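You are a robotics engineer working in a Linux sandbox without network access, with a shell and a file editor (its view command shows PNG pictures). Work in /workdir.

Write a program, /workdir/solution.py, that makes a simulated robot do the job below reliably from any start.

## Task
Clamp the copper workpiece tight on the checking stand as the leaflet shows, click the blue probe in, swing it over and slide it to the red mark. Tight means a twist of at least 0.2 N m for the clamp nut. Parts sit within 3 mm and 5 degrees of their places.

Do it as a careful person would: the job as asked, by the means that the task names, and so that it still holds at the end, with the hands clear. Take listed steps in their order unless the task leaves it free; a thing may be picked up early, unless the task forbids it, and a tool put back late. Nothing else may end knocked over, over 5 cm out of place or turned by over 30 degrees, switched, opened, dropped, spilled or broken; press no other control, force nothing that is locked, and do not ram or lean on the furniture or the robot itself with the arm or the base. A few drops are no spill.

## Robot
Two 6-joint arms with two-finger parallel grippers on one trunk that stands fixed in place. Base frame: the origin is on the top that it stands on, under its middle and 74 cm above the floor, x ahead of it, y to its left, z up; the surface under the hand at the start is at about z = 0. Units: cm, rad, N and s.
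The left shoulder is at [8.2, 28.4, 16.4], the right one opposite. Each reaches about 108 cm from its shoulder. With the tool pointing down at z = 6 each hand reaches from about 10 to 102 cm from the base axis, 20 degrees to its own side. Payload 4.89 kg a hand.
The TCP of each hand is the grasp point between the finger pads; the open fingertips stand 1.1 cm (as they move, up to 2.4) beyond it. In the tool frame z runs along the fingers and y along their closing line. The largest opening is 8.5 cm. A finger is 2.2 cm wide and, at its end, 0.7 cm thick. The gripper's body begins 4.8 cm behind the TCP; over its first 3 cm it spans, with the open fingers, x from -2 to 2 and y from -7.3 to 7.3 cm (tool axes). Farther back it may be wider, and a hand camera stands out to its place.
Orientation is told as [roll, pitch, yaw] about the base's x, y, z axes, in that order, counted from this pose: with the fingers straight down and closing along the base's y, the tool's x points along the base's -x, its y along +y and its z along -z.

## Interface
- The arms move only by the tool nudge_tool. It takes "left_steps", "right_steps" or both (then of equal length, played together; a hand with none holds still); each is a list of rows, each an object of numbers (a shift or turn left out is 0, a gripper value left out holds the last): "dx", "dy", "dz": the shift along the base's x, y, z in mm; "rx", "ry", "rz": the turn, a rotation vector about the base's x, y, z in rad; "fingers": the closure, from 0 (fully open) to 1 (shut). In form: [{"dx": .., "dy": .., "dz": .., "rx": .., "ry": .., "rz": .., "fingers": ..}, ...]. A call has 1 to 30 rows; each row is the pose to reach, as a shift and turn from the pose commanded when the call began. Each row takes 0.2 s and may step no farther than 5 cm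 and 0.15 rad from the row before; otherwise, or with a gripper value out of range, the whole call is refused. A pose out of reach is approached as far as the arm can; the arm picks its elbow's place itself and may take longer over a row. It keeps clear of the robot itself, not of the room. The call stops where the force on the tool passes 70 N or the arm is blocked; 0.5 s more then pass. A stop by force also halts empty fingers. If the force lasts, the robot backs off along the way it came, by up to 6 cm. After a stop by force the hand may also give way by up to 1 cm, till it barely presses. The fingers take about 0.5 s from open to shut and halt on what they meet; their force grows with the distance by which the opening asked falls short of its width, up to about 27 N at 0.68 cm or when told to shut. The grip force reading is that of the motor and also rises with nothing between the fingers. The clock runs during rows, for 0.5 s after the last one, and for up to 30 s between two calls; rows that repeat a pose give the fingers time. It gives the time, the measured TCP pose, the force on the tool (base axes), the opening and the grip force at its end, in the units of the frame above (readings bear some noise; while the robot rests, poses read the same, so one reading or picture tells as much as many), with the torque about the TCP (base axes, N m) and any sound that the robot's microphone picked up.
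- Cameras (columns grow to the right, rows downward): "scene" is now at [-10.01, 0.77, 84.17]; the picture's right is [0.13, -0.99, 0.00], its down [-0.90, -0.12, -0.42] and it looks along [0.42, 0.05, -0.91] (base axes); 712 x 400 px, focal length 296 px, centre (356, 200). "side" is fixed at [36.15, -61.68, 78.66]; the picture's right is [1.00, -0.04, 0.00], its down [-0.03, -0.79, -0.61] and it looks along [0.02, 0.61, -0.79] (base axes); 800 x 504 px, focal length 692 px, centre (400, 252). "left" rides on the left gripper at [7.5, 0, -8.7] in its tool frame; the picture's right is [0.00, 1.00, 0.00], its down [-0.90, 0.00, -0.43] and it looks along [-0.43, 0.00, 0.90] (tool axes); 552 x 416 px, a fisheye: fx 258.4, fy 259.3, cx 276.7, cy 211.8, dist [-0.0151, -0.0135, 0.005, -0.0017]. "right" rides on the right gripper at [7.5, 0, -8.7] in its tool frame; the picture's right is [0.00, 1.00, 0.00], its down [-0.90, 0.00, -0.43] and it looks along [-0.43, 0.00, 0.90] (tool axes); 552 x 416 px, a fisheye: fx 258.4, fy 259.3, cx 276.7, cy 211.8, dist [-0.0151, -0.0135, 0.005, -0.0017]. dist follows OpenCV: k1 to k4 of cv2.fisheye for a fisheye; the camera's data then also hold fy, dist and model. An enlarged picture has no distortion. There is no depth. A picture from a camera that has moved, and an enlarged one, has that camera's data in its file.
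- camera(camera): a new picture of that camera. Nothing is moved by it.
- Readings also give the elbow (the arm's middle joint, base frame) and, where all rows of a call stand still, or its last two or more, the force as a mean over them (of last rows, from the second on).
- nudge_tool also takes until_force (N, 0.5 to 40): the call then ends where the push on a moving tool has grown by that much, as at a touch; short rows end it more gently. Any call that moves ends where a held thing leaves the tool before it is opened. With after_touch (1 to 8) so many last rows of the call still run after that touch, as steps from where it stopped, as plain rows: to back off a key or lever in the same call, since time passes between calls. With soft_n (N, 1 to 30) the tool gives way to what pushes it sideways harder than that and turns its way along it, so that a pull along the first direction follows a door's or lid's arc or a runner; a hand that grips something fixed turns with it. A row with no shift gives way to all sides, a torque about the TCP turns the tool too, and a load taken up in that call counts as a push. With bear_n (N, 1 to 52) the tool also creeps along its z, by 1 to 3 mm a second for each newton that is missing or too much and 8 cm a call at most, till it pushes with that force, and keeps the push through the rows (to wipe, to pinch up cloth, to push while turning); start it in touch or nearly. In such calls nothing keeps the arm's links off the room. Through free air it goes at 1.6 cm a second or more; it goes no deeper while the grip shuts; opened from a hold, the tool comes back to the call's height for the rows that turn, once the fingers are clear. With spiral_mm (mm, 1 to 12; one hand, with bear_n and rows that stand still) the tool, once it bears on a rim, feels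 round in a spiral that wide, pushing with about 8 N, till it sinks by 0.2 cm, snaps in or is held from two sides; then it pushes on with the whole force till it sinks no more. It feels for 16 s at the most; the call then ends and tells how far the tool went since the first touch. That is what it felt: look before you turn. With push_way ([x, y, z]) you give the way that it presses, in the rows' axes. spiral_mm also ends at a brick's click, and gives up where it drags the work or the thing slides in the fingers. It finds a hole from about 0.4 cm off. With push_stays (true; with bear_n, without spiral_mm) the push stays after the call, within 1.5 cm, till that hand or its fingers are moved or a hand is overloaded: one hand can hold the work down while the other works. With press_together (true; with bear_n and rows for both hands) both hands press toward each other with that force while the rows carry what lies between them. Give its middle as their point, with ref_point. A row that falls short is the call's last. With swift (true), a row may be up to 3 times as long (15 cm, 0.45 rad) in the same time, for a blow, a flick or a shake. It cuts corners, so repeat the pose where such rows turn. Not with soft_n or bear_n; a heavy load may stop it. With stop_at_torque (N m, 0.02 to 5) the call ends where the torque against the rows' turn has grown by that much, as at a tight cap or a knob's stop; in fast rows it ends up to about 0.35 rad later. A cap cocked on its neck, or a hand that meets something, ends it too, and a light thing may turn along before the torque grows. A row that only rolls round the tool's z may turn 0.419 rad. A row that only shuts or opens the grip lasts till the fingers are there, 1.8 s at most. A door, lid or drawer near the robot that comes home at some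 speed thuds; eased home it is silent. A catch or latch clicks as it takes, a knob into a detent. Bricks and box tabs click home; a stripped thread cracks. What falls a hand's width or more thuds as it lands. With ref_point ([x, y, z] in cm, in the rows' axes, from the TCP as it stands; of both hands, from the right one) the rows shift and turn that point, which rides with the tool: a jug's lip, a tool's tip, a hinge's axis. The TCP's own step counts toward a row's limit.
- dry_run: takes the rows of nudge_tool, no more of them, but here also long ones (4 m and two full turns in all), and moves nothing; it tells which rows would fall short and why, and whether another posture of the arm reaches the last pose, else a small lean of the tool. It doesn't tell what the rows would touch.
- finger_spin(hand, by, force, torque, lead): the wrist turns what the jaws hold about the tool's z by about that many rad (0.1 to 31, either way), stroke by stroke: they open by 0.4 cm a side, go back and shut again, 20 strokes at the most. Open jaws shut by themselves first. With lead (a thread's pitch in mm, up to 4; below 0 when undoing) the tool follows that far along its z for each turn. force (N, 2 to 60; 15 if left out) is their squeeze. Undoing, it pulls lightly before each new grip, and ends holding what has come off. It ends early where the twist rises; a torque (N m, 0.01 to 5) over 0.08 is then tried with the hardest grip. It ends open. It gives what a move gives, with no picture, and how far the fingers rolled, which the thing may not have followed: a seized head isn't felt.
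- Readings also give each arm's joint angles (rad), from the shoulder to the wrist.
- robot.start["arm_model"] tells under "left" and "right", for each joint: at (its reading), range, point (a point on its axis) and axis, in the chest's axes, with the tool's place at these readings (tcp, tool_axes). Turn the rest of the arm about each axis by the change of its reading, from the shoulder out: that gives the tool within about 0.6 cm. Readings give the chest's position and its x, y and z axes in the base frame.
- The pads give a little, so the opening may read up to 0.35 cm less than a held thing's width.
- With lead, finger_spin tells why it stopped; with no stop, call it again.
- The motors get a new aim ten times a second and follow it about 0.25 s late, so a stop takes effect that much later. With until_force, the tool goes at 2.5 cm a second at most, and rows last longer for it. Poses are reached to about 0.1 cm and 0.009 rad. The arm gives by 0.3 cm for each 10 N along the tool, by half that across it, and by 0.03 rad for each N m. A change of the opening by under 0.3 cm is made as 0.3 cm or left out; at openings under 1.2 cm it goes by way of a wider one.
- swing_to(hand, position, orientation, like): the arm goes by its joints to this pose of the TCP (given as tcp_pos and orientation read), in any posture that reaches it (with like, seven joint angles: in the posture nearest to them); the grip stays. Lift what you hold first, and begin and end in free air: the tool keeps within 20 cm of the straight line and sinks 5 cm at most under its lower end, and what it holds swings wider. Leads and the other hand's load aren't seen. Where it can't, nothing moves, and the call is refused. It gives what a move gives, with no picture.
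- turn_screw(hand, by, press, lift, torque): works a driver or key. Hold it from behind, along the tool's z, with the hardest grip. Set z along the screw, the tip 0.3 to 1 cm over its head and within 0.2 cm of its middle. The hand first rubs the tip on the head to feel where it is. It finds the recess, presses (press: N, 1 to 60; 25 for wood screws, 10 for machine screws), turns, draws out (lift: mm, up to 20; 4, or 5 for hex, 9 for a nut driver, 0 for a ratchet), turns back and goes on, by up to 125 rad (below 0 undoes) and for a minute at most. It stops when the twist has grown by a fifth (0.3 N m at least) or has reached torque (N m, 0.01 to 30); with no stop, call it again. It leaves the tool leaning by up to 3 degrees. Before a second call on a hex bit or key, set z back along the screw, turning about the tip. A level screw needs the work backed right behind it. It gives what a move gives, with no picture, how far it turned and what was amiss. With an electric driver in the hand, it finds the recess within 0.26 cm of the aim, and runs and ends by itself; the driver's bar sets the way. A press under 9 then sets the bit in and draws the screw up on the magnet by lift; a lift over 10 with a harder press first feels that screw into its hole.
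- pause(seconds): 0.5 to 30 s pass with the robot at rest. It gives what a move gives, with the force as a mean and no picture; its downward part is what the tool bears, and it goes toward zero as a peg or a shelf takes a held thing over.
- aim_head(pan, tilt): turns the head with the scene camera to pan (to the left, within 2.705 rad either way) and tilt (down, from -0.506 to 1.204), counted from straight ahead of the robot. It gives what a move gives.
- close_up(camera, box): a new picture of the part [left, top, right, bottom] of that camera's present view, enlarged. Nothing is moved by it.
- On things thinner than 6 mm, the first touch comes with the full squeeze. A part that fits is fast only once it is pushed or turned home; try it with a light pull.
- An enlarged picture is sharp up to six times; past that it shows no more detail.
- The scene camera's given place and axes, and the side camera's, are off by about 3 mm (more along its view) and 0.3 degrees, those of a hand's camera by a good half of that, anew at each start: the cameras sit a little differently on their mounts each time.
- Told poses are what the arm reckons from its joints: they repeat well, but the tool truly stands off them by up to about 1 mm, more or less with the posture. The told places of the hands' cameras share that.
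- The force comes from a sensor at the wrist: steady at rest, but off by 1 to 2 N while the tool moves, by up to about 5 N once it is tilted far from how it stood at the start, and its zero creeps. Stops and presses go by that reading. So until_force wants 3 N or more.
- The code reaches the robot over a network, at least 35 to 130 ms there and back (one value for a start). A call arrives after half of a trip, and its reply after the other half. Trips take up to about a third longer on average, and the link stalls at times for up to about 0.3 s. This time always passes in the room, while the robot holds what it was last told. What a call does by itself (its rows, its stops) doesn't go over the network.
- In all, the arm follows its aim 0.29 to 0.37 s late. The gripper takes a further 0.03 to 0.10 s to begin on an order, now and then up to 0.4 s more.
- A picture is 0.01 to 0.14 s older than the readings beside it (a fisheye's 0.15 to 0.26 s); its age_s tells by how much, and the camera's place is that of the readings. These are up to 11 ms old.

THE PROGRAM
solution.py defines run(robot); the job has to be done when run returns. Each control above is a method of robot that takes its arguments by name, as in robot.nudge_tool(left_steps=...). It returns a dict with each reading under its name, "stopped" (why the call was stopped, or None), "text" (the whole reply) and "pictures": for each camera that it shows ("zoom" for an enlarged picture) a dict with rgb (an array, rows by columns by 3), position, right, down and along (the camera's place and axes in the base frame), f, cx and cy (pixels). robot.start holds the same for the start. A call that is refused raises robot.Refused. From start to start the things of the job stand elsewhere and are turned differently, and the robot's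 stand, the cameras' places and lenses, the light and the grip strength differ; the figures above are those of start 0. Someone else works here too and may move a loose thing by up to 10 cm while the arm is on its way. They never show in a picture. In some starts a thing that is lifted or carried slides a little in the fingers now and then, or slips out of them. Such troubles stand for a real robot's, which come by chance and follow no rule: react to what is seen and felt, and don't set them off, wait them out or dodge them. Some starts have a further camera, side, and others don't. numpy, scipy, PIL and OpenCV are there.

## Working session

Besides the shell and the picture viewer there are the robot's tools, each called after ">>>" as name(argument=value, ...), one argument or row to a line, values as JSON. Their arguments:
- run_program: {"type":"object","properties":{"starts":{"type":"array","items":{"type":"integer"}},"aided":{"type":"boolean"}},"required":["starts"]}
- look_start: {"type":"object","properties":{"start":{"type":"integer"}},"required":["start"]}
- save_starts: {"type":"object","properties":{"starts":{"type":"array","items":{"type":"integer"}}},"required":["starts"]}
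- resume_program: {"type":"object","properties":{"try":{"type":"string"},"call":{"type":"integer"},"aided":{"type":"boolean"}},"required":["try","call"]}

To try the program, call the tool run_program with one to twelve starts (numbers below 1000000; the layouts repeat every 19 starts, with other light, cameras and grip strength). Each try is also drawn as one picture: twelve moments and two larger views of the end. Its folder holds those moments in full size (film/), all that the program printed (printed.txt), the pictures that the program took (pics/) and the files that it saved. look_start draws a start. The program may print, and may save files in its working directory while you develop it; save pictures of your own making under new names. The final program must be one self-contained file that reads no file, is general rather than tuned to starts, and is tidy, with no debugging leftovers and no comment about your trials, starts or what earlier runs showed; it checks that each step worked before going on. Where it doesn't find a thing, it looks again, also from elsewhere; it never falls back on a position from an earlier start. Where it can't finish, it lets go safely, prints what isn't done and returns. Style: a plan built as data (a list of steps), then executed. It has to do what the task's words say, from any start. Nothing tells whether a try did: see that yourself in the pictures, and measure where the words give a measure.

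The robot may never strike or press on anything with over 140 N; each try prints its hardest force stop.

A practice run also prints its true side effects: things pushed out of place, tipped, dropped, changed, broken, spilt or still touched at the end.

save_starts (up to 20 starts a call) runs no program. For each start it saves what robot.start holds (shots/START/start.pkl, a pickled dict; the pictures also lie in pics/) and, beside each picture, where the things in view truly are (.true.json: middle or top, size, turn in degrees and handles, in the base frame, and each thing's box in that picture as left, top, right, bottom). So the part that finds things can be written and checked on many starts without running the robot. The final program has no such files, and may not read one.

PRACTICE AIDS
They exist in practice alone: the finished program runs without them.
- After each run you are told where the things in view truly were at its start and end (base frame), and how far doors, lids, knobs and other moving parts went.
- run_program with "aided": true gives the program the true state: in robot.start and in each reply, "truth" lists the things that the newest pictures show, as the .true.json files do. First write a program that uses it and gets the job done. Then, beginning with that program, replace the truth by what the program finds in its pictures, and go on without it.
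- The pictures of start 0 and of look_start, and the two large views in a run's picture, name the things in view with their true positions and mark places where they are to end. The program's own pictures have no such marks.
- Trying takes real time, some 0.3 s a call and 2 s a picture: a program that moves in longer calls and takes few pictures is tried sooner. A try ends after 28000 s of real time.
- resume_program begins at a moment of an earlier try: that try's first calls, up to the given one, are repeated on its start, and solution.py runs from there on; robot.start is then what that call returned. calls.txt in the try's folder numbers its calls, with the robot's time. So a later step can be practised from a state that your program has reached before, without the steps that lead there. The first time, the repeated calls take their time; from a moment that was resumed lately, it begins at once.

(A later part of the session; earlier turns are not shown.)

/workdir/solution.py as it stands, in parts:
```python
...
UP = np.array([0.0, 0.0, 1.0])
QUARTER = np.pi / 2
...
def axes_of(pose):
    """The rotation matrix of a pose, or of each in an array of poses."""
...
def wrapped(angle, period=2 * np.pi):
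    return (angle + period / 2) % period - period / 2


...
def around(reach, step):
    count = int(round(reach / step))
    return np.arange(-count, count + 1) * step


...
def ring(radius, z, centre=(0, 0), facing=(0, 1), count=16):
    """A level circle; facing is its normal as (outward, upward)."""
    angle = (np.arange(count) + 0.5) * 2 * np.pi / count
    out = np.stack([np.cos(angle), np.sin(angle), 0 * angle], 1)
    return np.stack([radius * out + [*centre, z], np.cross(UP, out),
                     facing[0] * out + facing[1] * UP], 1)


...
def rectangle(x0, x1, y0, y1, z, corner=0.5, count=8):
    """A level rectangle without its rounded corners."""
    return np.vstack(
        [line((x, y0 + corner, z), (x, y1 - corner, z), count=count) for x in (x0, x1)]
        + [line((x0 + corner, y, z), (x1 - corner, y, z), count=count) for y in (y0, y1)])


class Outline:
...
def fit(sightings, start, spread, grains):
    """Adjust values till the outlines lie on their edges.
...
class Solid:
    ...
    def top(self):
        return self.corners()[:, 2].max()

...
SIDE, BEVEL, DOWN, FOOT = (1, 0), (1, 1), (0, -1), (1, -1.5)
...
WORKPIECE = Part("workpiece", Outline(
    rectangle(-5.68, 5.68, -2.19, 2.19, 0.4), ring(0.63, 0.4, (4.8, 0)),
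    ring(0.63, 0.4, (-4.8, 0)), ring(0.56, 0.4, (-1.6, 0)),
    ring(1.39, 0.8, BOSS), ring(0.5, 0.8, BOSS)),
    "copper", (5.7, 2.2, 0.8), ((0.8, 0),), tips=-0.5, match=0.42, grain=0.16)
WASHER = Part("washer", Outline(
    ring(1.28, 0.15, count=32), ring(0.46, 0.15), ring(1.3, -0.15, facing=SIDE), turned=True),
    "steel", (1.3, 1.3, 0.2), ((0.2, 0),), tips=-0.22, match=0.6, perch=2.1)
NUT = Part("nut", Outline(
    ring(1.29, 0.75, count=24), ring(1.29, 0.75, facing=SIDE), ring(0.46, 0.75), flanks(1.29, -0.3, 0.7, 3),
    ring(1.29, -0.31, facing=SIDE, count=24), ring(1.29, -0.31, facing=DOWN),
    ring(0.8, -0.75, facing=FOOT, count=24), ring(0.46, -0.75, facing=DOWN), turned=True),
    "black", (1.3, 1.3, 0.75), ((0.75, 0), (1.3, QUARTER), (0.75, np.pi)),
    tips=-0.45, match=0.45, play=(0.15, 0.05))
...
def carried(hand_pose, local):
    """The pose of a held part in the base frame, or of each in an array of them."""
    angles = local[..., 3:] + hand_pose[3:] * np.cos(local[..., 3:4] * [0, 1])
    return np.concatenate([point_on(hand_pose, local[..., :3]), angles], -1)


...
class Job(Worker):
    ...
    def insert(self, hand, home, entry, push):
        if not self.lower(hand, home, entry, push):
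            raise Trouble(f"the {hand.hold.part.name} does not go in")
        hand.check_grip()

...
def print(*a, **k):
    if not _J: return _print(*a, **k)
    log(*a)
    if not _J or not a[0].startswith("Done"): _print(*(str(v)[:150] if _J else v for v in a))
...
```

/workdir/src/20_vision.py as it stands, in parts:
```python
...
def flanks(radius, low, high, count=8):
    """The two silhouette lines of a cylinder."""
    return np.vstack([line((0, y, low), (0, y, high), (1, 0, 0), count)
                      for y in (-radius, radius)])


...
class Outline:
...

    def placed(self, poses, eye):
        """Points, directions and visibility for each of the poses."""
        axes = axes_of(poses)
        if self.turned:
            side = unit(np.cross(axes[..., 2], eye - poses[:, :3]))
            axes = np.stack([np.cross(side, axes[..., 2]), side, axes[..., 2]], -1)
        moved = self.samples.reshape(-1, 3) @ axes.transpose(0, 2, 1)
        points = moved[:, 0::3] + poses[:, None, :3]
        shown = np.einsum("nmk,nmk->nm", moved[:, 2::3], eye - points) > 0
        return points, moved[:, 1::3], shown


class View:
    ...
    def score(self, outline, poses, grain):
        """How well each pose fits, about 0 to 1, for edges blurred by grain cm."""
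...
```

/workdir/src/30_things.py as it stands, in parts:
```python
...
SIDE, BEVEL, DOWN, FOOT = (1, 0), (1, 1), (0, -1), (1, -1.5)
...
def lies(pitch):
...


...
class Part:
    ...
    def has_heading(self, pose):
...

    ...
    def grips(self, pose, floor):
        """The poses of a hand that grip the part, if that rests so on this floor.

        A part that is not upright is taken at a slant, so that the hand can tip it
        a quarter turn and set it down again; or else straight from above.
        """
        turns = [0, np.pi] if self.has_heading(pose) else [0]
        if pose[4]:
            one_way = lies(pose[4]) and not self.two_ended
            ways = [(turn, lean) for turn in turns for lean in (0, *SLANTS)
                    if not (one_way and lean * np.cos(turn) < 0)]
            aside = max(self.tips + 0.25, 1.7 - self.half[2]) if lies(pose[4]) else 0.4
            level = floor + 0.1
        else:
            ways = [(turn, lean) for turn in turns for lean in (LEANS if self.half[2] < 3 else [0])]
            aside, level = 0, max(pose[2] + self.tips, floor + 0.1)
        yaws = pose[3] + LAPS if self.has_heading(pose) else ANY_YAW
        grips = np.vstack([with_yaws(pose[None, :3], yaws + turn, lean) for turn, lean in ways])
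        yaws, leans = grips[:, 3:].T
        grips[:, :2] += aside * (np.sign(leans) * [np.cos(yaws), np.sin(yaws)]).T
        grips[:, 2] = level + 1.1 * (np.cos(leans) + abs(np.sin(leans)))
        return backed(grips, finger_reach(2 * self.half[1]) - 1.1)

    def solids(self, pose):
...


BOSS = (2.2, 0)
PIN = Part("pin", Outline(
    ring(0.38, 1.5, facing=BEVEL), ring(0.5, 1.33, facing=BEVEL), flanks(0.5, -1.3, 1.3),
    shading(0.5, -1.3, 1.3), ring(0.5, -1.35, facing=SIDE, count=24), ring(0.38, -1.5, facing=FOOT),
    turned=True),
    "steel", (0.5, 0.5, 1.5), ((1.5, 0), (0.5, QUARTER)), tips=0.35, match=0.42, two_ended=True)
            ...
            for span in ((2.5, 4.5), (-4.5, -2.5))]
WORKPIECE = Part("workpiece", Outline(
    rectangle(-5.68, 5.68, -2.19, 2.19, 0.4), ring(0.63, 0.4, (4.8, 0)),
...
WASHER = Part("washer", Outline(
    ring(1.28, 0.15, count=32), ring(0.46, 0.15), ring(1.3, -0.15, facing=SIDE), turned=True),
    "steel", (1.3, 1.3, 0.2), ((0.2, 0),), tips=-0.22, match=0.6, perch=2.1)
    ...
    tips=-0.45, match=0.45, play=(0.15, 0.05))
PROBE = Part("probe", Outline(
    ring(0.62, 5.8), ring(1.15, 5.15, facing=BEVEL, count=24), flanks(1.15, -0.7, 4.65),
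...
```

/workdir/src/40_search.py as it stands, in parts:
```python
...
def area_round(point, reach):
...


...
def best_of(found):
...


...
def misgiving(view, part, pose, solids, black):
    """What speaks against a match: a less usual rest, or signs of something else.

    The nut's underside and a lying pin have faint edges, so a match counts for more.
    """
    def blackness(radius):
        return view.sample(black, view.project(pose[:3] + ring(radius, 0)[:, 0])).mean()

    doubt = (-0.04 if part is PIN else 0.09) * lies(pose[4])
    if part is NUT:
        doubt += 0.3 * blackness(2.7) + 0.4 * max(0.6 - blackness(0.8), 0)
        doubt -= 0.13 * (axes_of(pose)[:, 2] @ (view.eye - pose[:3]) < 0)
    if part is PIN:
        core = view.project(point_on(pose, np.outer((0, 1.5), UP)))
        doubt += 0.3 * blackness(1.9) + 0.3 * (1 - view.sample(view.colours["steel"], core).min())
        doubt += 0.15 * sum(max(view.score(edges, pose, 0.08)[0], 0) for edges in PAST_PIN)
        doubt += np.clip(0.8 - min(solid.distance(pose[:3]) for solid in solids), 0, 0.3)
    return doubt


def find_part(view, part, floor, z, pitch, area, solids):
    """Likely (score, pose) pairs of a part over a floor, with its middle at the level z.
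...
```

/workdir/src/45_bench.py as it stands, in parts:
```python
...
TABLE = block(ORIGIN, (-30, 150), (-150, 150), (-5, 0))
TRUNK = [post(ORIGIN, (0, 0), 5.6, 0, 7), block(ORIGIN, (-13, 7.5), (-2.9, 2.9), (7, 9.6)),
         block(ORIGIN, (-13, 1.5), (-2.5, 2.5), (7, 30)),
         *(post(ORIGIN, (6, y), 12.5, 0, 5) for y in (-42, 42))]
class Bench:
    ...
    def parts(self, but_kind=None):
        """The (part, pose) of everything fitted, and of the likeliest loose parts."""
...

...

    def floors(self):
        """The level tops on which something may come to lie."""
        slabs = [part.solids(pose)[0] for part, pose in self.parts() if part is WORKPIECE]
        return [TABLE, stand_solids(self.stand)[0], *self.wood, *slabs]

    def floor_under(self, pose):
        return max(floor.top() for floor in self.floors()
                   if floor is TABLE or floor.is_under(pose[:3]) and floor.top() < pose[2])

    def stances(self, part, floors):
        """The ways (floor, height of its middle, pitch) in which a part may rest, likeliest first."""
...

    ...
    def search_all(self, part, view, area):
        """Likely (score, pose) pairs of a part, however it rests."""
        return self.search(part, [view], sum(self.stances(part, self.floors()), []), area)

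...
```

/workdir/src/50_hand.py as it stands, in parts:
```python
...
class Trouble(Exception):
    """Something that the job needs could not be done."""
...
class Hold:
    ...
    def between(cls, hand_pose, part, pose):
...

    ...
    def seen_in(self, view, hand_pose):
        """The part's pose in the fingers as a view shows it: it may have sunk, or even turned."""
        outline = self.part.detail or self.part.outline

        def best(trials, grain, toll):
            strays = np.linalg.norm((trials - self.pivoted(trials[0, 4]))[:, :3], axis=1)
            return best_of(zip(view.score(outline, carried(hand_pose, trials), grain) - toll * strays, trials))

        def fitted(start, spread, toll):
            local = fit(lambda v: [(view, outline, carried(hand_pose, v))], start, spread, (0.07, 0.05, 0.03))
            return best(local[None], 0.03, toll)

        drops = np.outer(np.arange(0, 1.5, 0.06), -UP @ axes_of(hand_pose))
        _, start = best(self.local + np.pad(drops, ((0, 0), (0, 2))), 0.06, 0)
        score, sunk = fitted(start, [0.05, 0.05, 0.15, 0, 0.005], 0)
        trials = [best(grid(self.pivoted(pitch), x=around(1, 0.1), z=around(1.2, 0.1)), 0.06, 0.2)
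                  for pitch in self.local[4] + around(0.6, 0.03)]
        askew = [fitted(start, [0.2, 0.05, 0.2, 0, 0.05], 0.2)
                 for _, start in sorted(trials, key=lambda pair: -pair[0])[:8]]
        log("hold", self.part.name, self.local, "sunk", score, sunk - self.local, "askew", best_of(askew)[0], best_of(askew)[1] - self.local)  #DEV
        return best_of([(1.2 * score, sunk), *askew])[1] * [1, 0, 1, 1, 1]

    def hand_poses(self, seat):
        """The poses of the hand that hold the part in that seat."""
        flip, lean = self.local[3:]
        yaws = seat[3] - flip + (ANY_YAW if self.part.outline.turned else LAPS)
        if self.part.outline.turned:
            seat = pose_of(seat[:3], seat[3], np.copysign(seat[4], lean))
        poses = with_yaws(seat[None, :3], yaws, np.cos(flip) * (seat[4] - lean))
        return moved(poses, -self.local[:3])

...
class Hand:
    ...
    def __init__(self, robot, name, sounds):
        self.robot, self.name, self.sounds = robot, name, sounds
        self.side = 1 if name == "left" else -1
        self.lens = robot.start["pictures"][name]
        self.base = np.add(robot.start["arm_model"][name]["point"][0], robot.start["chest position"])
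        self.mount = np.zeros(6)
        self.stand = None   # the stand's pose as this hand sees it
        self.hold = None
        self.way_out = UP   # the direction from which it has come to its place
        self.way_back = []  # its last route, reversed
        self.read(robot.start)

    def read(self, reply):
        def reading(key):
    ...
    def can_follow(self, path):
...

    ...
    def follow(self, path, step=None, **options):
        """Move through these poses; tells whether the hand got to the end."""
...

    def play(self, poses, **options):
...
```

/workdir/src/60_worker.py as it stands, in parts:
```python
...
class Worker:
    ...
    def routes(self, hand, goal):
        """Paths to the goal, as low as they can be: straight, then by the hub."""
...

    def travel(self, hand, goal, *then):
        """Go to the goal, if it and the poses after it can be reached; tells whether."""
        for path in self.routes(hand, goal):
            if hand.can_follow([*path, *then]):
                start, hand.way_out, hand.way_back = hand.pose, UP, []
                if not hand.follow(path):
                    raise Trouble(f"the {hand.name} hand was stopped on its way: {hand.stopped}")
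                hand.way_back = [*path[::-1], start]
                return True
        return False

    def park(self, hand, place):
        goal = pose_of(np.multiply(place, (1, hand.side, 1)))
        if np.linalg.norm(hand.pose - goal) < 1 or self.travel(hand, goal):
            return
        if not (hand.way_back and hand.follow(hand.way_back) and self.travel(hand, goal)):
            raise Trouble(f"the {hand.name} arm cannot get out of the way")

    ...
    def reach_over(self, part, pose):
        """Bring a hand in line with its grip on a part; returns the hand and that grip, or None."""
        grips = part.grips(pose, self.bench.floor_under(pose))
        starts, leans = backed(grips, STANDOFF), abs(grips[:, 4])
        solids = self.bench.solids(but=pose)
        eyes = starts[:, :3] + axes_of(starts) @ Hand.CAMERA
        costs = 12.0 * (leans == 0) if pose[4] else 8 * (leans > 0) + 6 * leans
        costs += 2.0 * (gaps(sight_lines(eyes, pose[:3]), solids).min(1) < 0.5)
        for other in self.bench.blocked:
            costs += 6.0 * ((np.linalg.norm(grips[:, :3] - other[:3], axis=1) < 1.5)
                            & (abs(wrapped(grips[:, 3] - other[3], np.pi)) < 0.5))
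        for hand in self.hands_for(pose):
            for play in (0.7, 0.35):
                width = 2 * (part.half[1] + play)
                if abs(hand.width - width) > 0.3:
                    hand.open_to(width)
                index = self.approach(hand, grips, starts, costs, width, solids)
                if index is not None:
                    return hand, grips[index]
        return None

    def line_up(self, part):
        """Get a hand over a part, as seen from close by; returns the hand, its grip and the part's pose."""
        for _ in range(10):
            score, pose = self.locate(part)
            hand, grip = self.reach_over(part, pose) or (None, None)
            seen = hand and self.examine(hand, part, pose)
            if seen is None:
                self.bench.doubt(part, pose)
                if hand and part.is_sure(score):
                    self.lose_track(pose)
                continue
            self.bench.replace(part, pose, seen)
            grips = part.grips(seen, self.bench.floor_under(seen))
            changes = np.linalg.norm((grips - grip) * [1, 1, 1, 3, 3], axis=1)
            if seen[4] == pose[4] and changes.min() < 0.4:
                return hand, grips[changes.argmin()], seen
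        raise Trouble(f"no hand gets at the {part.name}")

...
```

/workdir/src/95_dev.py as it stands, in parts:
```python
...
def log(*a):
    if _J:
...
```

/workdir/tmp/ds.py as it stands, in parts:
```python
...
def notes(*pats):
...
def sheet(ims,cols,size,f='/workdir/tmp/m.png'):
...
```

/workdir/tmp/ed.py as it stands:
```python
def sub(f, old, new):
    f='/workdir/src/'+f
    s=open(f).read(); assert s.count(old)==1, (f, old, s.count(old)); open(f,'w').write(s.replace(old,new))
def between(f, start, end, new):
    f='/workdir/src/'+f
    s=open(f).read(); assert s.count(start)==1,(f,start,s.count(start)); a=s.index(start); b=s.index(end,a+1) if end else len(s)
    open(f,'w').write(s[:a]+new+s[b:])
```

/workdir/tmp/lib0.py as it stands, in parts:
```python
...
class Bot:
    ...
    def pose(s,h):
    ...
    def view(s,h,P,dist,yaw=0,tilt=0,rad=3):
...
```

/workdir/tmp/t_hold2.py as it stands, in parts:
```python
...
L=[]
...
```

View /workdir/tmp/m.png

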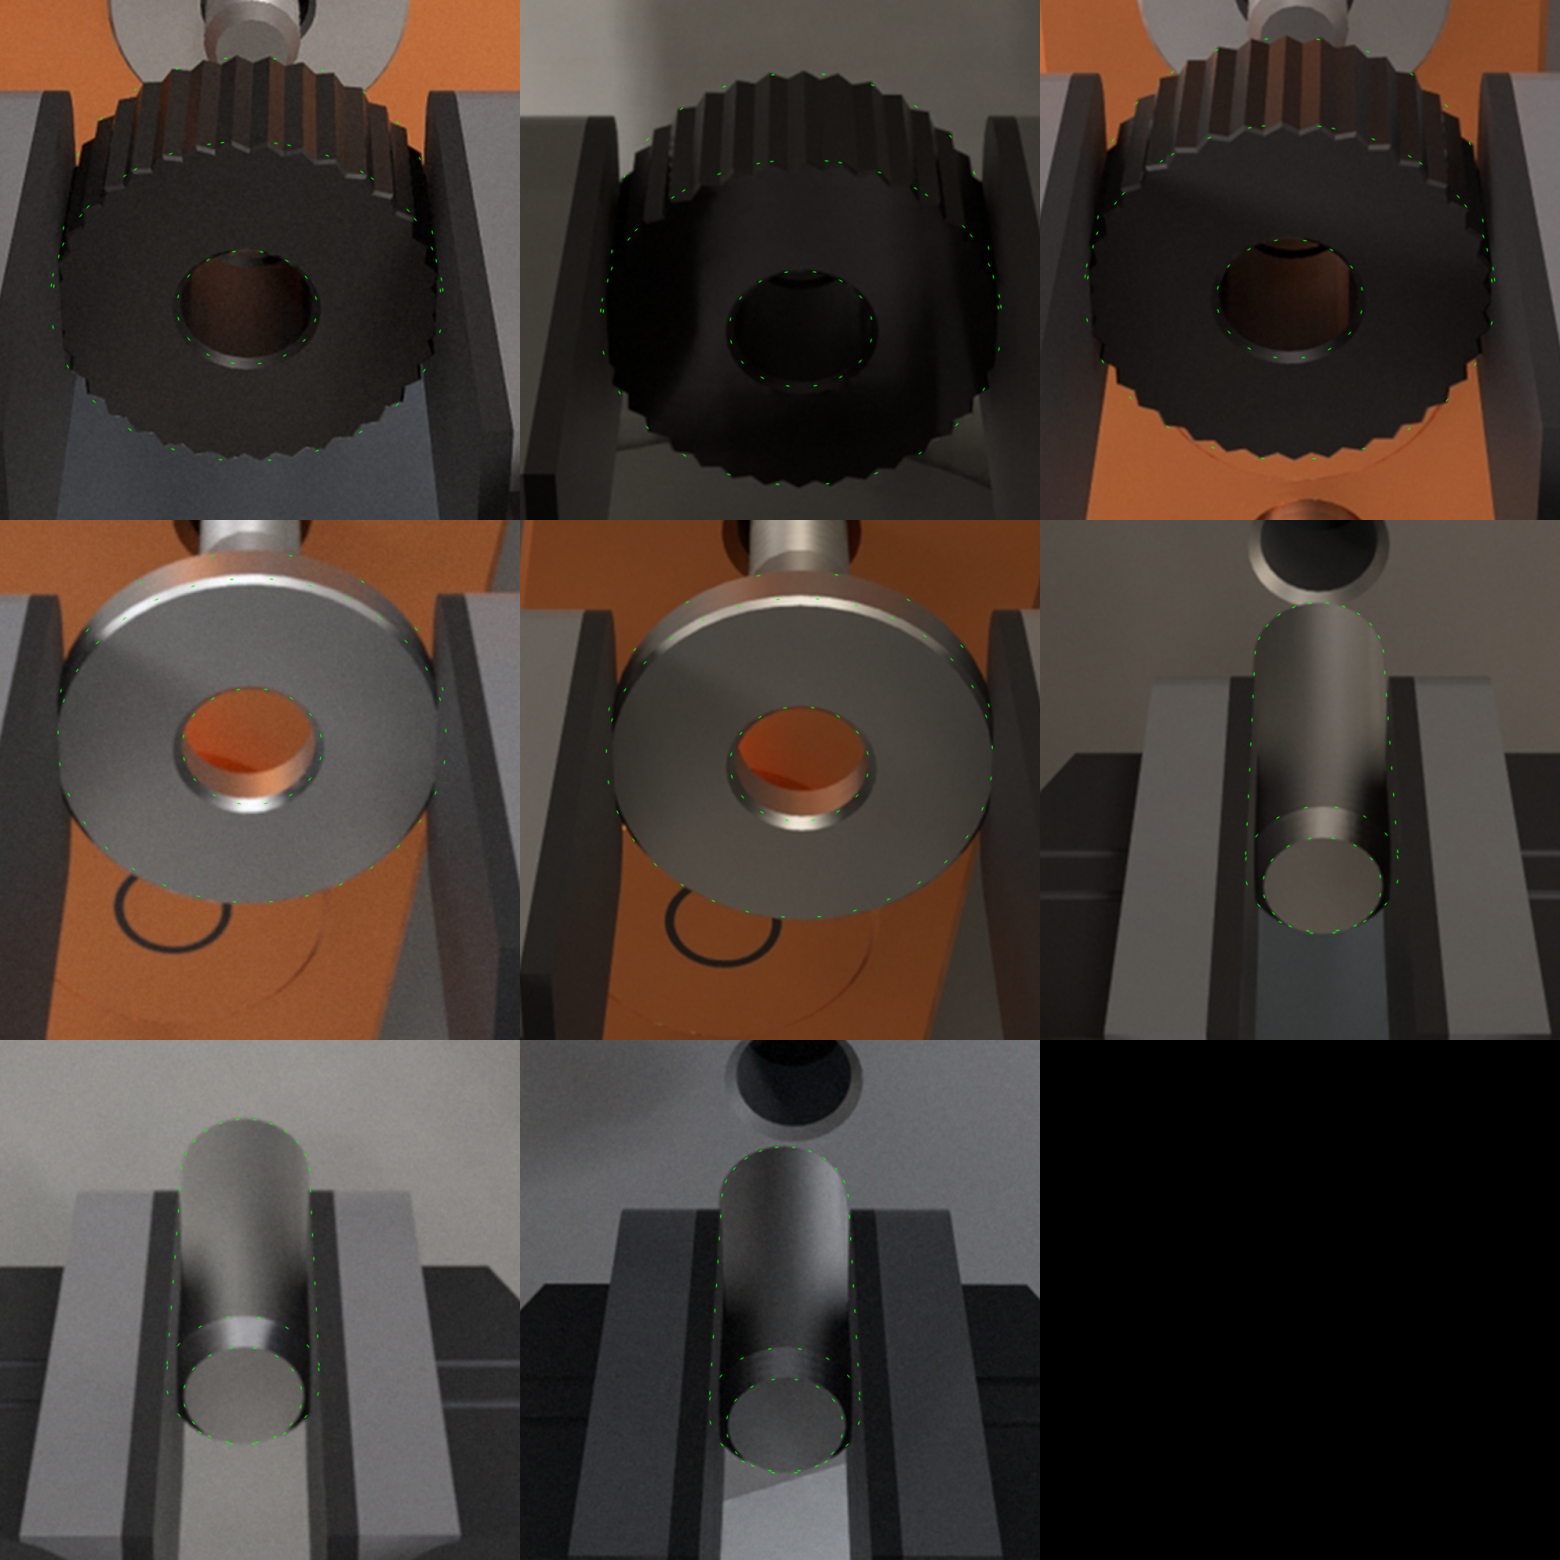

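```bash
cd /workdir; cat > tmp/t_dims.py <<'EOF'
import sys,time; sys.path[:0]=['.','tmp']
from ds import *
from solution import *
N=[n for n in notes('039*','040*') if n['kind']=='hold']
for n in N:
    T=[t for t in n['truth'] if t['name'].endswith(n['part'].name)]
    t=min(T,key=lambda t:np.linalg.norm(np.array(t['centre'])-n['hand'][:3]))
    n['t']=t; n['loc']=(np.array(t['centre'])-n['hand'][:3])@axes_of(n['hand'])
def go(part,outl,d0):
    S=[n for n in N if n['part'] is part and n['t']['tilt']<2 and abs(n['hand'][4])<.05 and abs(n['local'][4])<.05][:14]
    k=len(d0)
    def sight(v):
        o=outl(v[:k])
        return [(n['view'],o,carried(n['hand'],np.array([*v[k+3*i:k+3+3*i],n['local'][3],0]))) for i,n in enumerate(S)]
    v0=np.concatenate([d0]+[n['loc'] for n in S]); sp=np.concatenate([[0.05]*k]+[[0.04,0.06,0.03] for n in S])
    v=fit(sight,v0,sp,(0.06,0.05,0.04,0.03))
    print(part.name,len(S),np.round(v[:k],3).tolist(),(v-v0)[k:].reshape(-1,3).mean(0),(v-v0)[k:].reshape(-1,3).std(0))
go(NUT,lambda d:Outline(ring(d[0],.75,count=24),ring(d[1],.75),ring(d[0],d[2],facing=SIDE,count=24),turned=True),[1.27,.46,-.31])
go(WASHER,lambda d:Outline(ring(d[0],d[3],count=32),ring(d[1],d[3]),ring(1.3,d[2],facing=SIDE),turned=True),[1.28,.46,-.15,.15])
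go(WORKPIECE,lambda d:Outline(rectangle(-d[0],d[0],-d[1],d[1],0.4),ring(d[2],.4,(d[3],0)),ring(d[2],.4,(-d[3],0)),ring(d[4],.4,(d[5],0)),ring(d[6],d[7],(d[8],0)),ring(d[9],d[7],(d[8],0))),[5.68,2.19,.63,4.8,.56,-1.6,1.39,.8,2.2,.5])
EOF
OMP_NUM_THREADS=1 timeout 550 python tmp/t_dims.py
```

```text
nut 14 [1.268, 0.457, -0.281] [0.01 0.05 0.01] [0.05 0.06 0.02]
washer 11 [1.285, 0.431, -0.064, 0.221] [0.01 0.04 0.01] [0.03 0.06 0.02]
workpiece 14 [5.601, 2.126, 0.653, 4.785, 0.579, -1.594, 1.404, 0.8, 2.189, 0.528] [0.02 0.02 0.01] [0.05 0.06 0.02]
```

```bash
cd /workdir; cat > tmp/t_inv.py <<'EOF'
import sys,time; sys.path[:0]=['.','tmp']
from ds import *
from solution import *
ims=[]
for n in notes('041_start59','041_start62'):
    if n['kind']=='examine' and n['part'] is WORKPIECE:
        t=[t for t in n['truth'] if t['name'].endswith('workpiece')][0]
        if len(ims)<9 and (t['tilt']>90 or not ims):
            print(n['run'],n['call'],t,n['pose'])
            ims.append(n['view'].picture['rgb'][...,::-1].copy())
sheet([ims[i] for i in (0,1,4,8)],2,600)
EOF
OMP_NUM_THREADS=1 timeout 550 python tmp/t_inv.py | cut -c1-250
```

```text
041_start59 371 {'name': 'copper test workpiece', 'centre': [18.5, 14.2, 0.8], 'size': [11.4, 4.4, 1.6], 'yaw': -24.0, 'tilt': 0, 'foot_top_z': [0.0, 1.6]} [18.5  14.17  0.8  -0.41  0.  ]
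041_start59 420 {'name': 'copper test workpiece', 'centre': [24.1, 3.2, 0.8], 'size': [11.4, 4.4, 1.6], 'yaw': -65.0, 'tilt': 176, 'foot_top_z': [-0.4, 1.9]} [24.16  3.15  0.8  -1.13  0.  ]
041_start59 449 {'name': 'copper test workpiece', 'centre': [18.0, -1.8, 0.8], 'size': [11.4, 4.4, 1.6], 'yaw': -90.0, 'tilt': 176, 'foot_top_z': [-0.4, 1.9]} [18.   -1.95  0.8   1.58  0.  ]
041_start59 502 {'name': 'copper test workpiece', 'centre': [18.0, -6.3, 0.8], 'size': [11.4, 4.4, 1.6], 'yaw': 90.0, 'tilt': 176, 'foot_top_z': [-0.4, 1.9]} [17.97 -5.89  0.8  -1.56  0.  ]
041_start59 550 {'name': 'copper test workpiece', 'centre': [18.1, -6.4, 0.8], 'size': [11.4, 4.4, 1.6], 'yaw': 90.0, 'tilt': 176, 'foot_top_z': [-0.4, 1.9]} [18.04 -6.05  0.8  -1.57  0.  ]
041_start59 598 {'name': 'copper test workpiece', 'centre': [18.0, -6.4, 0.8], 'size': [11.4, 4.4, 1.6], 'yaw': 90.0, 'tilt': 176, 'foot_top_z': [-0.4, 1.9]} [17.96 -6.05  0.8  -1.57  0.  ]
041_start59 646 {'name': 'copper test workpiece', 'centre': [18.0, -6.3, 0.8], 'size': [11.4, 4.4, 1.6], 'yaw': 90.0, 'tilt': 176, 'foot_top_z': [-0.4, 1.9]} [17.97 -5.97  0.8   4.72  0.  ]
041_start59 694 {'name': 'copper test workpiece', 'centre': [18.0, -6.5, 0.8], 'size': [11.4, 4.4, 1.6], 'yaw': 90.0, 'tilt': 176, 'foot_top_z': [-0.4, 1.9]} [17.97 -6.12  0.8  -1.56  0.  ]
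041_start62 351 {'name': 'copper test workpiece', 'centre': [17.9, 3.2, 0.8], 'size': [11.4, 4.4, 1.6], 'yaw': -64.0, 'tilt': 176, 'foot_top_z': [-0.4, 1.9]} [17.8   3.26  0.8  -1.12  0.  ]
```

View /workdir/tmp/m.png

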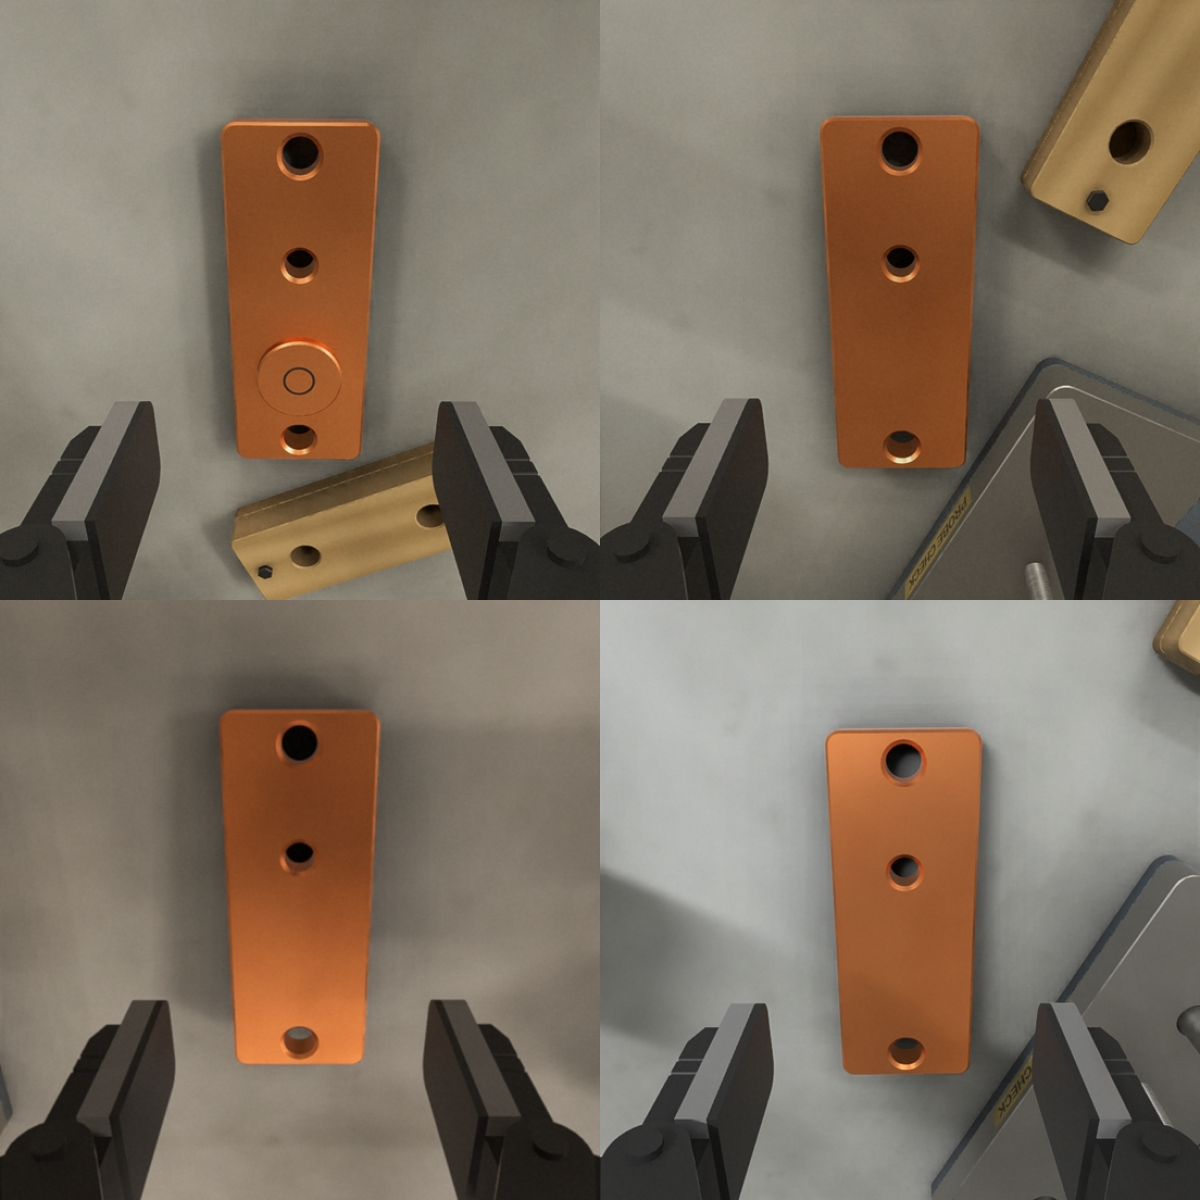

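```bash
cd /workdir; cat > tmp/e1.py <<'EOF'
import sys; sys.path.insert(0,'tmp')
from ed import *
between('30_things.py','WORKPIECE = Part(','PROBE = Part(','''BOSS_RINGS = Outline(ring(1.39, 0.8, BOSS), ring(0.52, 0.8, BOSS))
WORKPIECE_FACE = Outline(rectangle(-5.68, 5.68, -2.19, 2.19, 0.4), ring(0.64, 0.4, (4.8, 0)),
                         ring(0.64, 0.4, (-4.8, 0)), ring(0.57, 0.4, (-1.6, 0)))
WORKPIECE = Part(
    "workpiece", Outline(WORKPIECE_FACE.samples, BOSS_RINGS.samples, WORKPIECE_FACE.mirrored(-0.2).samples),
    "copper", (5.7, 2.2, 0.8), ((0.8, 0), (5.7, QUARTER), (0.75, 3.2)), tips=-0.5, match=0.42, grain=0.16)
WASHER = Part("washer", Outline(
    ring(1.28, 0.2, count=32), ring(0.44, 0.2), ring(1.3, -0.08, facing=SIDE), turned=True),
    "steel", (1.3, 1.3, 0.2), ((0.2, 0),), tips=-0.22, match=0.6, perch=2.1)
NUT = Part("nut", Outline(
    ring(1.27, 0.75, count=24), ring(1.27, 0.75, facing=SIDE), ring(0.46, 0.75), flanks(1.28, -0.3, 0.7, 3),
    ring(1.27, -0.28, facing=SIDE, count=24), ring(1.27, -0.28, facing=DOWN),
    ring(0.8, -0.75, facing=FOOT, count=24), ring(0.46, -0.75, facing=DOWN), turned=True),
    "black", (1.3, 1.3, 0.75), ((0.75, 0), (1.3, QUARTER), (0.75, np.pi)),
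    tips=-0.45, match=0.45, play=(0.15, 0.05))
''')
sub('20_vision.py','''    def placed(self, poses, eye):''','''    def mirrored(self, z):
        """The outline's mirror image about that level."""
        return Outline(self.samples * [1, 1, -1] + np.outer((2 * z, 0, 0), UP), turned=self.turned)

    def placed(self, poses, eye):''')
sub('30_things.py','one_way = lies(pose[4]) and not self.two_ended','one_way = self.has_heading(pose) and not self.two_ended')
sub('30_things.py','            level = floor + 0.1\n','            level = max(pose[2] - 1.3, floor + 0.1)\n')
sub('40_search.py','''    if part is PIN:
        core''','''    if part is WORKPIECE and pose[4] > 3:
        doubt += 0.05 + 0.5 * max(view.score(BOSS_RINGS.mirrored(0), pose, 0.16)[0], 0)
    if part is PIN:
        core''')
sub('45_bench.py','''    def floors(self):
        """The level tops on which something may come to lie."""
        slabs = [part.solids(pose)[0] for part, pose in self.parts() if part is WORKPIECE]
''','''    def floors(self, part):
        """The level tops on which a part may come to lie."""
        slabs = [other.solids(pose)[0] for other, pose in self.parts(part) if other is WORKPIECE]
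''')
sub('45_bench.py','''    def floor_under(self, pose):
        return max(floor.top() for floor in self.floors()
''','''    def floor_under(self, part, pose):
        return max(floor.top() for floor in self.floors(part)
''')
sub('45_bench.py','self.stances(part, self.floors())','self.stances(part, self.floors(part))')
sub('60_worker.py','self.bench.floor_under(pose)','self.bench.floor_under(part, pose)')
sub('60_worker.py','self.bench.floor_under(seen)','self.bench.floor_under(part, seen)')
sub('50_hand.py','np.cos(flip) * (seat[4] - lean))','np.cos(flip) * wrapped(seat[4] - lean))')
sub('50_hand.py','''x=around(1, 0.1), z=around(1.2, 0.1)), 0.06, 0.2)''','''x=around(1, 0.1), z=around(1.2, 0.1)), 0.06, 0.16)''')
sub('50_hand.py','''fitted(start, [0.2, 0.05, 0.2, 0, 0.05], 0.2)''','''fitted(start, [0.3, 0.05, 0.3, 0, 0.1], 0.16)''')
EOF
python tmp/e1.py; sh tmp/build.sh; cat > tmp/t_inv.py <<'EOF'
import sys,time; sys.path[:0]=['.','tmp']
from ds import *
from solution import *
k=0
for n in notes(*sys.argv[1:]):
    if n['kind']=='examine' and n['part'] is WORKPIECE:
        t=[t for t in n['truth'] if t['name'].endswith('workpiece')][0]
        if t['tilt']>90:
            k+=1
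            if k%3!=1: continue
        t0=time.time()
        res=[best_of(find_part(n['view'],WORKPIECE,TABLE,z,p,area_round(np.array(t['centre']),3),TRUNK)) for z,p in WORKPIECE.rests]
        s,p=best_of(res)
        print(n['run'],n['call'],'tilt',t['tilt'],np.array([r[0] for r in res]),p[:3]-t['centre'],round(np.degrees(wrapped(p[3]))),t['yaw'],'%.1f s'%(time.time()-t0),flush=True)
EOF
(OMP_NUM_THREADS=1 timeout 560 python tmp/t_inv.py '039*' '040*' '041*' > tmp/a.txt 2>&1 &  OMP_NUM_THREADS=1 timeout 560 python tmp/t_hold2.py '041*' '040_start4[789]' '040_start53' '039_start45' > tmp/b.txt 2>&1; wait); cat tmp/a.txt tmp/b.txt
```

```text
039_start45 142 tilt 0 [0.71 0.66 0.58] [-0.    0.02  0.  ] -49 -49.0 5.7 s
039_start46 397 tilt 0 [0.76 0.51 0.57] [-0.   -0.03  0.  ] -165 -165.0 5.2 s
039_start46 427 tilt 0 [ 0.76 -0.09  0.55] [-0.02 -0.04  0.  ] -165 -165.0 4.9 s
039_start46 479 tilt 0 [0.67 0.36 0.42] [-0.03 -0.06  0.  ] 90 90.0 4.6 s
039_start51 146 tilt 0 [0.75 0.43 0.55] [-0.04 -0.04  0.  ] -12 -12.0 5.6 s
039_start51 188 tilt 0 [0.74 0.63 0.56] [-0.04 -0.07  0.  ] -12 -12.0 5.0 s
039_start54 146 tilt 0 [0.71 0.55 0.61] [0.03 0.05 0.  ] -29 -29.0 5.8 s
039_start54 187 tilt 0 [0.76 0.68 0.57] [0.01 0.02 0.  ] -30 -30.0 6.1 s
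040_start45 141 tilt 0 [0.72 0.64 0.55] [0.03 0.01 0.  ] -49 -49.0 5.9 s
040_start47 225 tilt 0 [0.69 0.53 0.6 ] [0.08 0.13 0.  ] -26 -26.0 6.6 s
040_start48 144 tilt 0 [0.94 0.26 0.75] [-0.05  0.    0.  ] 79 78.0 6.0 s
040_start49 142 tilt 0 [0.76 0.35 0.52] [ 0.06 -0.01  0.  ] -65 -65.0 6.6 s
040_start49 175 tilt 0 [0.68 0.18 0.54] [0.11 0.07 0.  ] -90 -90.0 5.8 s
040_start53 138 tilt 0 [0.76 0.56 0.64] [-0.04 -0.01  0.  ] 145 145.0 5.8 s
040_start56 150 tilt 0 [0.9  0.29 0.61] [-0.02  0.06  0.  ] 88 87.0 5.9 s
040_start56 184 tilt 0 [0.72 0.47 0.68] [-0.07  0.16  0.  ] 91 90.0 4.9 s
041_start59 371 tilt 0 [0.78 0.53 0.61] [ 0.06 -0.06  0.  ] -24 -24.0 6.2 s
041_start59 420 tilt 176 [0.46 0.53 0.83] [ 0.06 -0.08 -0.05] 115 -65.0 6.5 s
041_start59 550 tilt 176 [0.47 0.45 0.7 ] [-0.04 -0.12 -0.05] -90 90.0 5.7 s
041_start59 694 tilt 176 [0.46 0.38 0.78] [ 0.03 -0.08 -0.05] -89 90.0 5.5 s
041_start60 274 tilt 0 [0.77 0.61 0.64] [0.08 0.1  0.  ] -6 -6.0 5.7 s
041_start62 272 tilt 0 [0.79 0.4  0.62] [-0.01  0.03  0.  ] -111 -111.0 5.7 s
041_start62 416 tilt 176 [0.49 0.53 0.8 ] [-0.04 -0.02 -0.05] 90 -90.0 5.3 s
041_start62 527 tilt 176 [0.48 0.51 0.78] [-0.01  0.07 -0.05] 90 -90.0 5.1 s
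041_start62 638 tilt 176 [ 0.48 -0.09  0.79] [ 0.01  0.06 -0.05] 90 -90.0 4.8 s
041_start62 735 tilt 176 [ 0.46 -0.09  0.78] [-0.02  0.08 -0.05] 90 -90.0 4.9 s
041_start59 247 pin sunk 0.24 askew 0.75 ASKEW [-0.09 -0.18  0.01] err [-0.03 -0.21] tilt 1 178
041_start59 320 pin sunk 0.33 askew 0.67 ASKEW [ 0.01 -0.25  0.  ] err [-0.08 -0.18] tilt 0 1
041_start60 217 pin sunk 0.47 askew 0.43  [ 0.19  0.73 -0.7 ] err [ 0.17 -0.13] tilt 0 177
041_start60 335 washer sunk 0.68 askew 0.83 ASKEW [ 0.16 -0.26 -0.08] err [ 0.23 -0.24] tilt 4 1
041_start60 385 washer sunk 0.48 askew 0.58 ASKEW [ 0.18 -0.07  0.12] err [ 0.11 -0.34] tilt 6 11
041_start60 390 washer sunk 0.60 askew 0.62  [ 0.2  -0.22  0.1 ] err [ 0.09 -0.23] tilt 0 11
041_start60 470 nut sunk 0.45 askew 0.54  [ 0.15 -0.31  0.1 ] err [0.07 0.07] tilt 180 180
041_start60 478 nut sunk 0.45 askew 0.61 ASKEW [ 0.04 -0.17  0.09] err [ 0.06 -0.23] tilt 85 90
041_start60 686 probe sunk 0.34 askew 0.42 ASKEW [-0.36  0.03  0.07] err [ 0.1  -0.03] tilt 4 5
041_start60 691 probe sunk 0.38 askew 0.45  [-0.94  0.14  0.13] err [ 0.93 -0.24] tilt 0 7
041_start62 917 washer sunk 0.79 askew 0.92  [ 0.11 -0.22 -0.09] err [ 0.13 -0.21] tilt 0 0
041_start62 949 nut sunk 0.62 askew 0.72  [-0.07  0.01  0.05] err [-0.09 -0.06] tilt 0 1
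041_start62 999 nut sunk 0.45 askew 0.54 ASKEW [-0.41  0.42  0.57] err [-0.03 -0.08] tilt 147 149
041_start62 1026 nut sunk 0.33 askew 0.69 ASKEW [-0.23  0.24  0.53] err [ 0.25 -0.32] tilt 120 121
040_start47 270 washer sunk 0.55 askew 0.42  [ 0.02  0.28 -0.56] err [-0.1   0.11] tilt 0 3
040_start47 275 washer sunk 0.66 askew 0.78  [ 0.02 -0.26 -0.05] err [ 0.06 -0.07] tilt 0 3
040_start47 346 nut sunk 0.50 askew 0.67 ASKEW [-0.08  0.09  0.06] err [-0.19  0.05] tilt 3 0
040_start48 202 washer sunk 0.78 askew 0.88  [ 0.09 -0.23 -0.07] err [ 0.22 -0.15] tilt 0 1
040_start48 230 nut sunk 0.57 askew 0.71 ASKEW [-0.06  0.14  0.05] err [-0.03  0.16] tilt 3 0
040_start48 235 nut sunk 0.53 askew 0.60  [-0.14  0.12  0.05] err [ 0.01 -0.02] tilt 0 1
040_start49 221 washer sunk 0.65 askew 0.78  [ 0.16 -0.29 -0.08] err [ 0.12 -0.16] tilt 0 1
040_start49 226 washer sunk 0.73 askew 0.84  [ 0.03 -0.15 -0.07] err [ 0.18 -0.15] tilt 0 1
040_start53 182 washer sunk 0.63 askew 0.63  [ 0.24 -0.27 -0.02] err [ 0.04 -0.19] tilt 0 3
040_start53 187 washer sunk 0.75 askew 0.88  [ 0.09 -0.17 -0.07] err [ 0.18 -0.12] tilt 0 2
040_start53 213 nut sunk 0.47 askew 0.60 ASKEW [-0.08  0.13  0.05] err [-0.07  0.1 ] tilt 3 1
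039_start45 246 washer sunk 0.53 askew 0.81 ASKEW [-0.14  0.52 -0.6 ] err [ 0.16 -0.09] tilt 34 28
115
```

```bash
cd /workdir; cat > tmp/e1.py <<'EOF'
import sys; sys.path.insert(0,'tmp')
from ed import *
sub('30_things.py','ring(1.28, 0.2, count=32), ring(0.44, 0.2), ring(1.3, -0.08, facing=SIDE)','ring(1.28, 0.15, count=32), ring(0.46, 0.15), ring(1.3, -0.15, facing=SIDE)')
between('50_hand.py','        askew = [fitted(start','    def hand_poses','''        trials.sort(key=lambda pair: -pair[0])
        rival, askew = best_of(fitted(start, [0.3, 0.05, 0.3, 0, 0.1], 0.16) for _, start in trials[:8])
        differs = np.linalg.norm((askew - sunk) * [0.4, 0, 0.4, 0, max(self.part.half)]) > 0.2
        log("hold", self.part.name, self.local, "sunk", score, sunk - self.local, "askew", rival, askew - self.local, differs)  #DEV
        return (askew if differs and rival > 1.18 * score else sunk) * [1, 0, 1, 1, 1]

''')
sub('40_search.py','''    if part is WORKPIECE and pose[4] > 3:
        doubt += 0.05 + 0.5 * max(view.score(BOSS_RINGS.mirrored(0), pose, 0.16)[0], 0)
''','''    if part is WORKPIECE and pose[4]:
        doubt += 0.12 + 0.5 * max(view.score(BOSS_RINGS.mirrored(0), pose, 0.16)[0], 0)
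''')
# falling short is no mishap
between('60_worker.py','    def travel(self, hand, goal, *then):','    def park(self','''    def travel(self, hand, goal, *then):
        """Go to the goal, if it and the poses after it can be reached; tells whether."""
        for path in self.routes(hand, goal):
            if hand.can_follow([*path, *then]):
                hand.way_out, hand.trail = UP, [hand.pose]
                arrived = hand.follow(path)
                if hand.stopped:
                    raise Trouble(f"the {hand.name} hand was stopped on its way: {hand.stopped}")
                return arrived
        return False

''')
sub('60_worker.py','if not (hand.way_back and hand.follow(hand.way_back) and self.travel(hand, goal)):','if not (hand.play(np.array(hand.trail[::-1])) and self.travel(hand, goal)):')
sub('50_hand.py','''        self.way_back = []  # its last route, reversed
        self.read(robot.start)
''','''        self.read(robot.start)
        self.trail = [self.pose]    # the poses since it last set out
''')
EOF
echo; sed -n '/def play/,/return True/p' src/50_hand.py
```

```text
    def play(self, poses, **options):
        for first in range(0, len(poses), 20):
            leg = poses[first:first + 20]
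            self.nudge(self.rows_to(leg), **options)
            miss = abs(self.pose - leg[-1])
            if self.stopped or miss[:3].max() > 0.6 or miss[3:].max() > 0.05:
                return False
        return True
```

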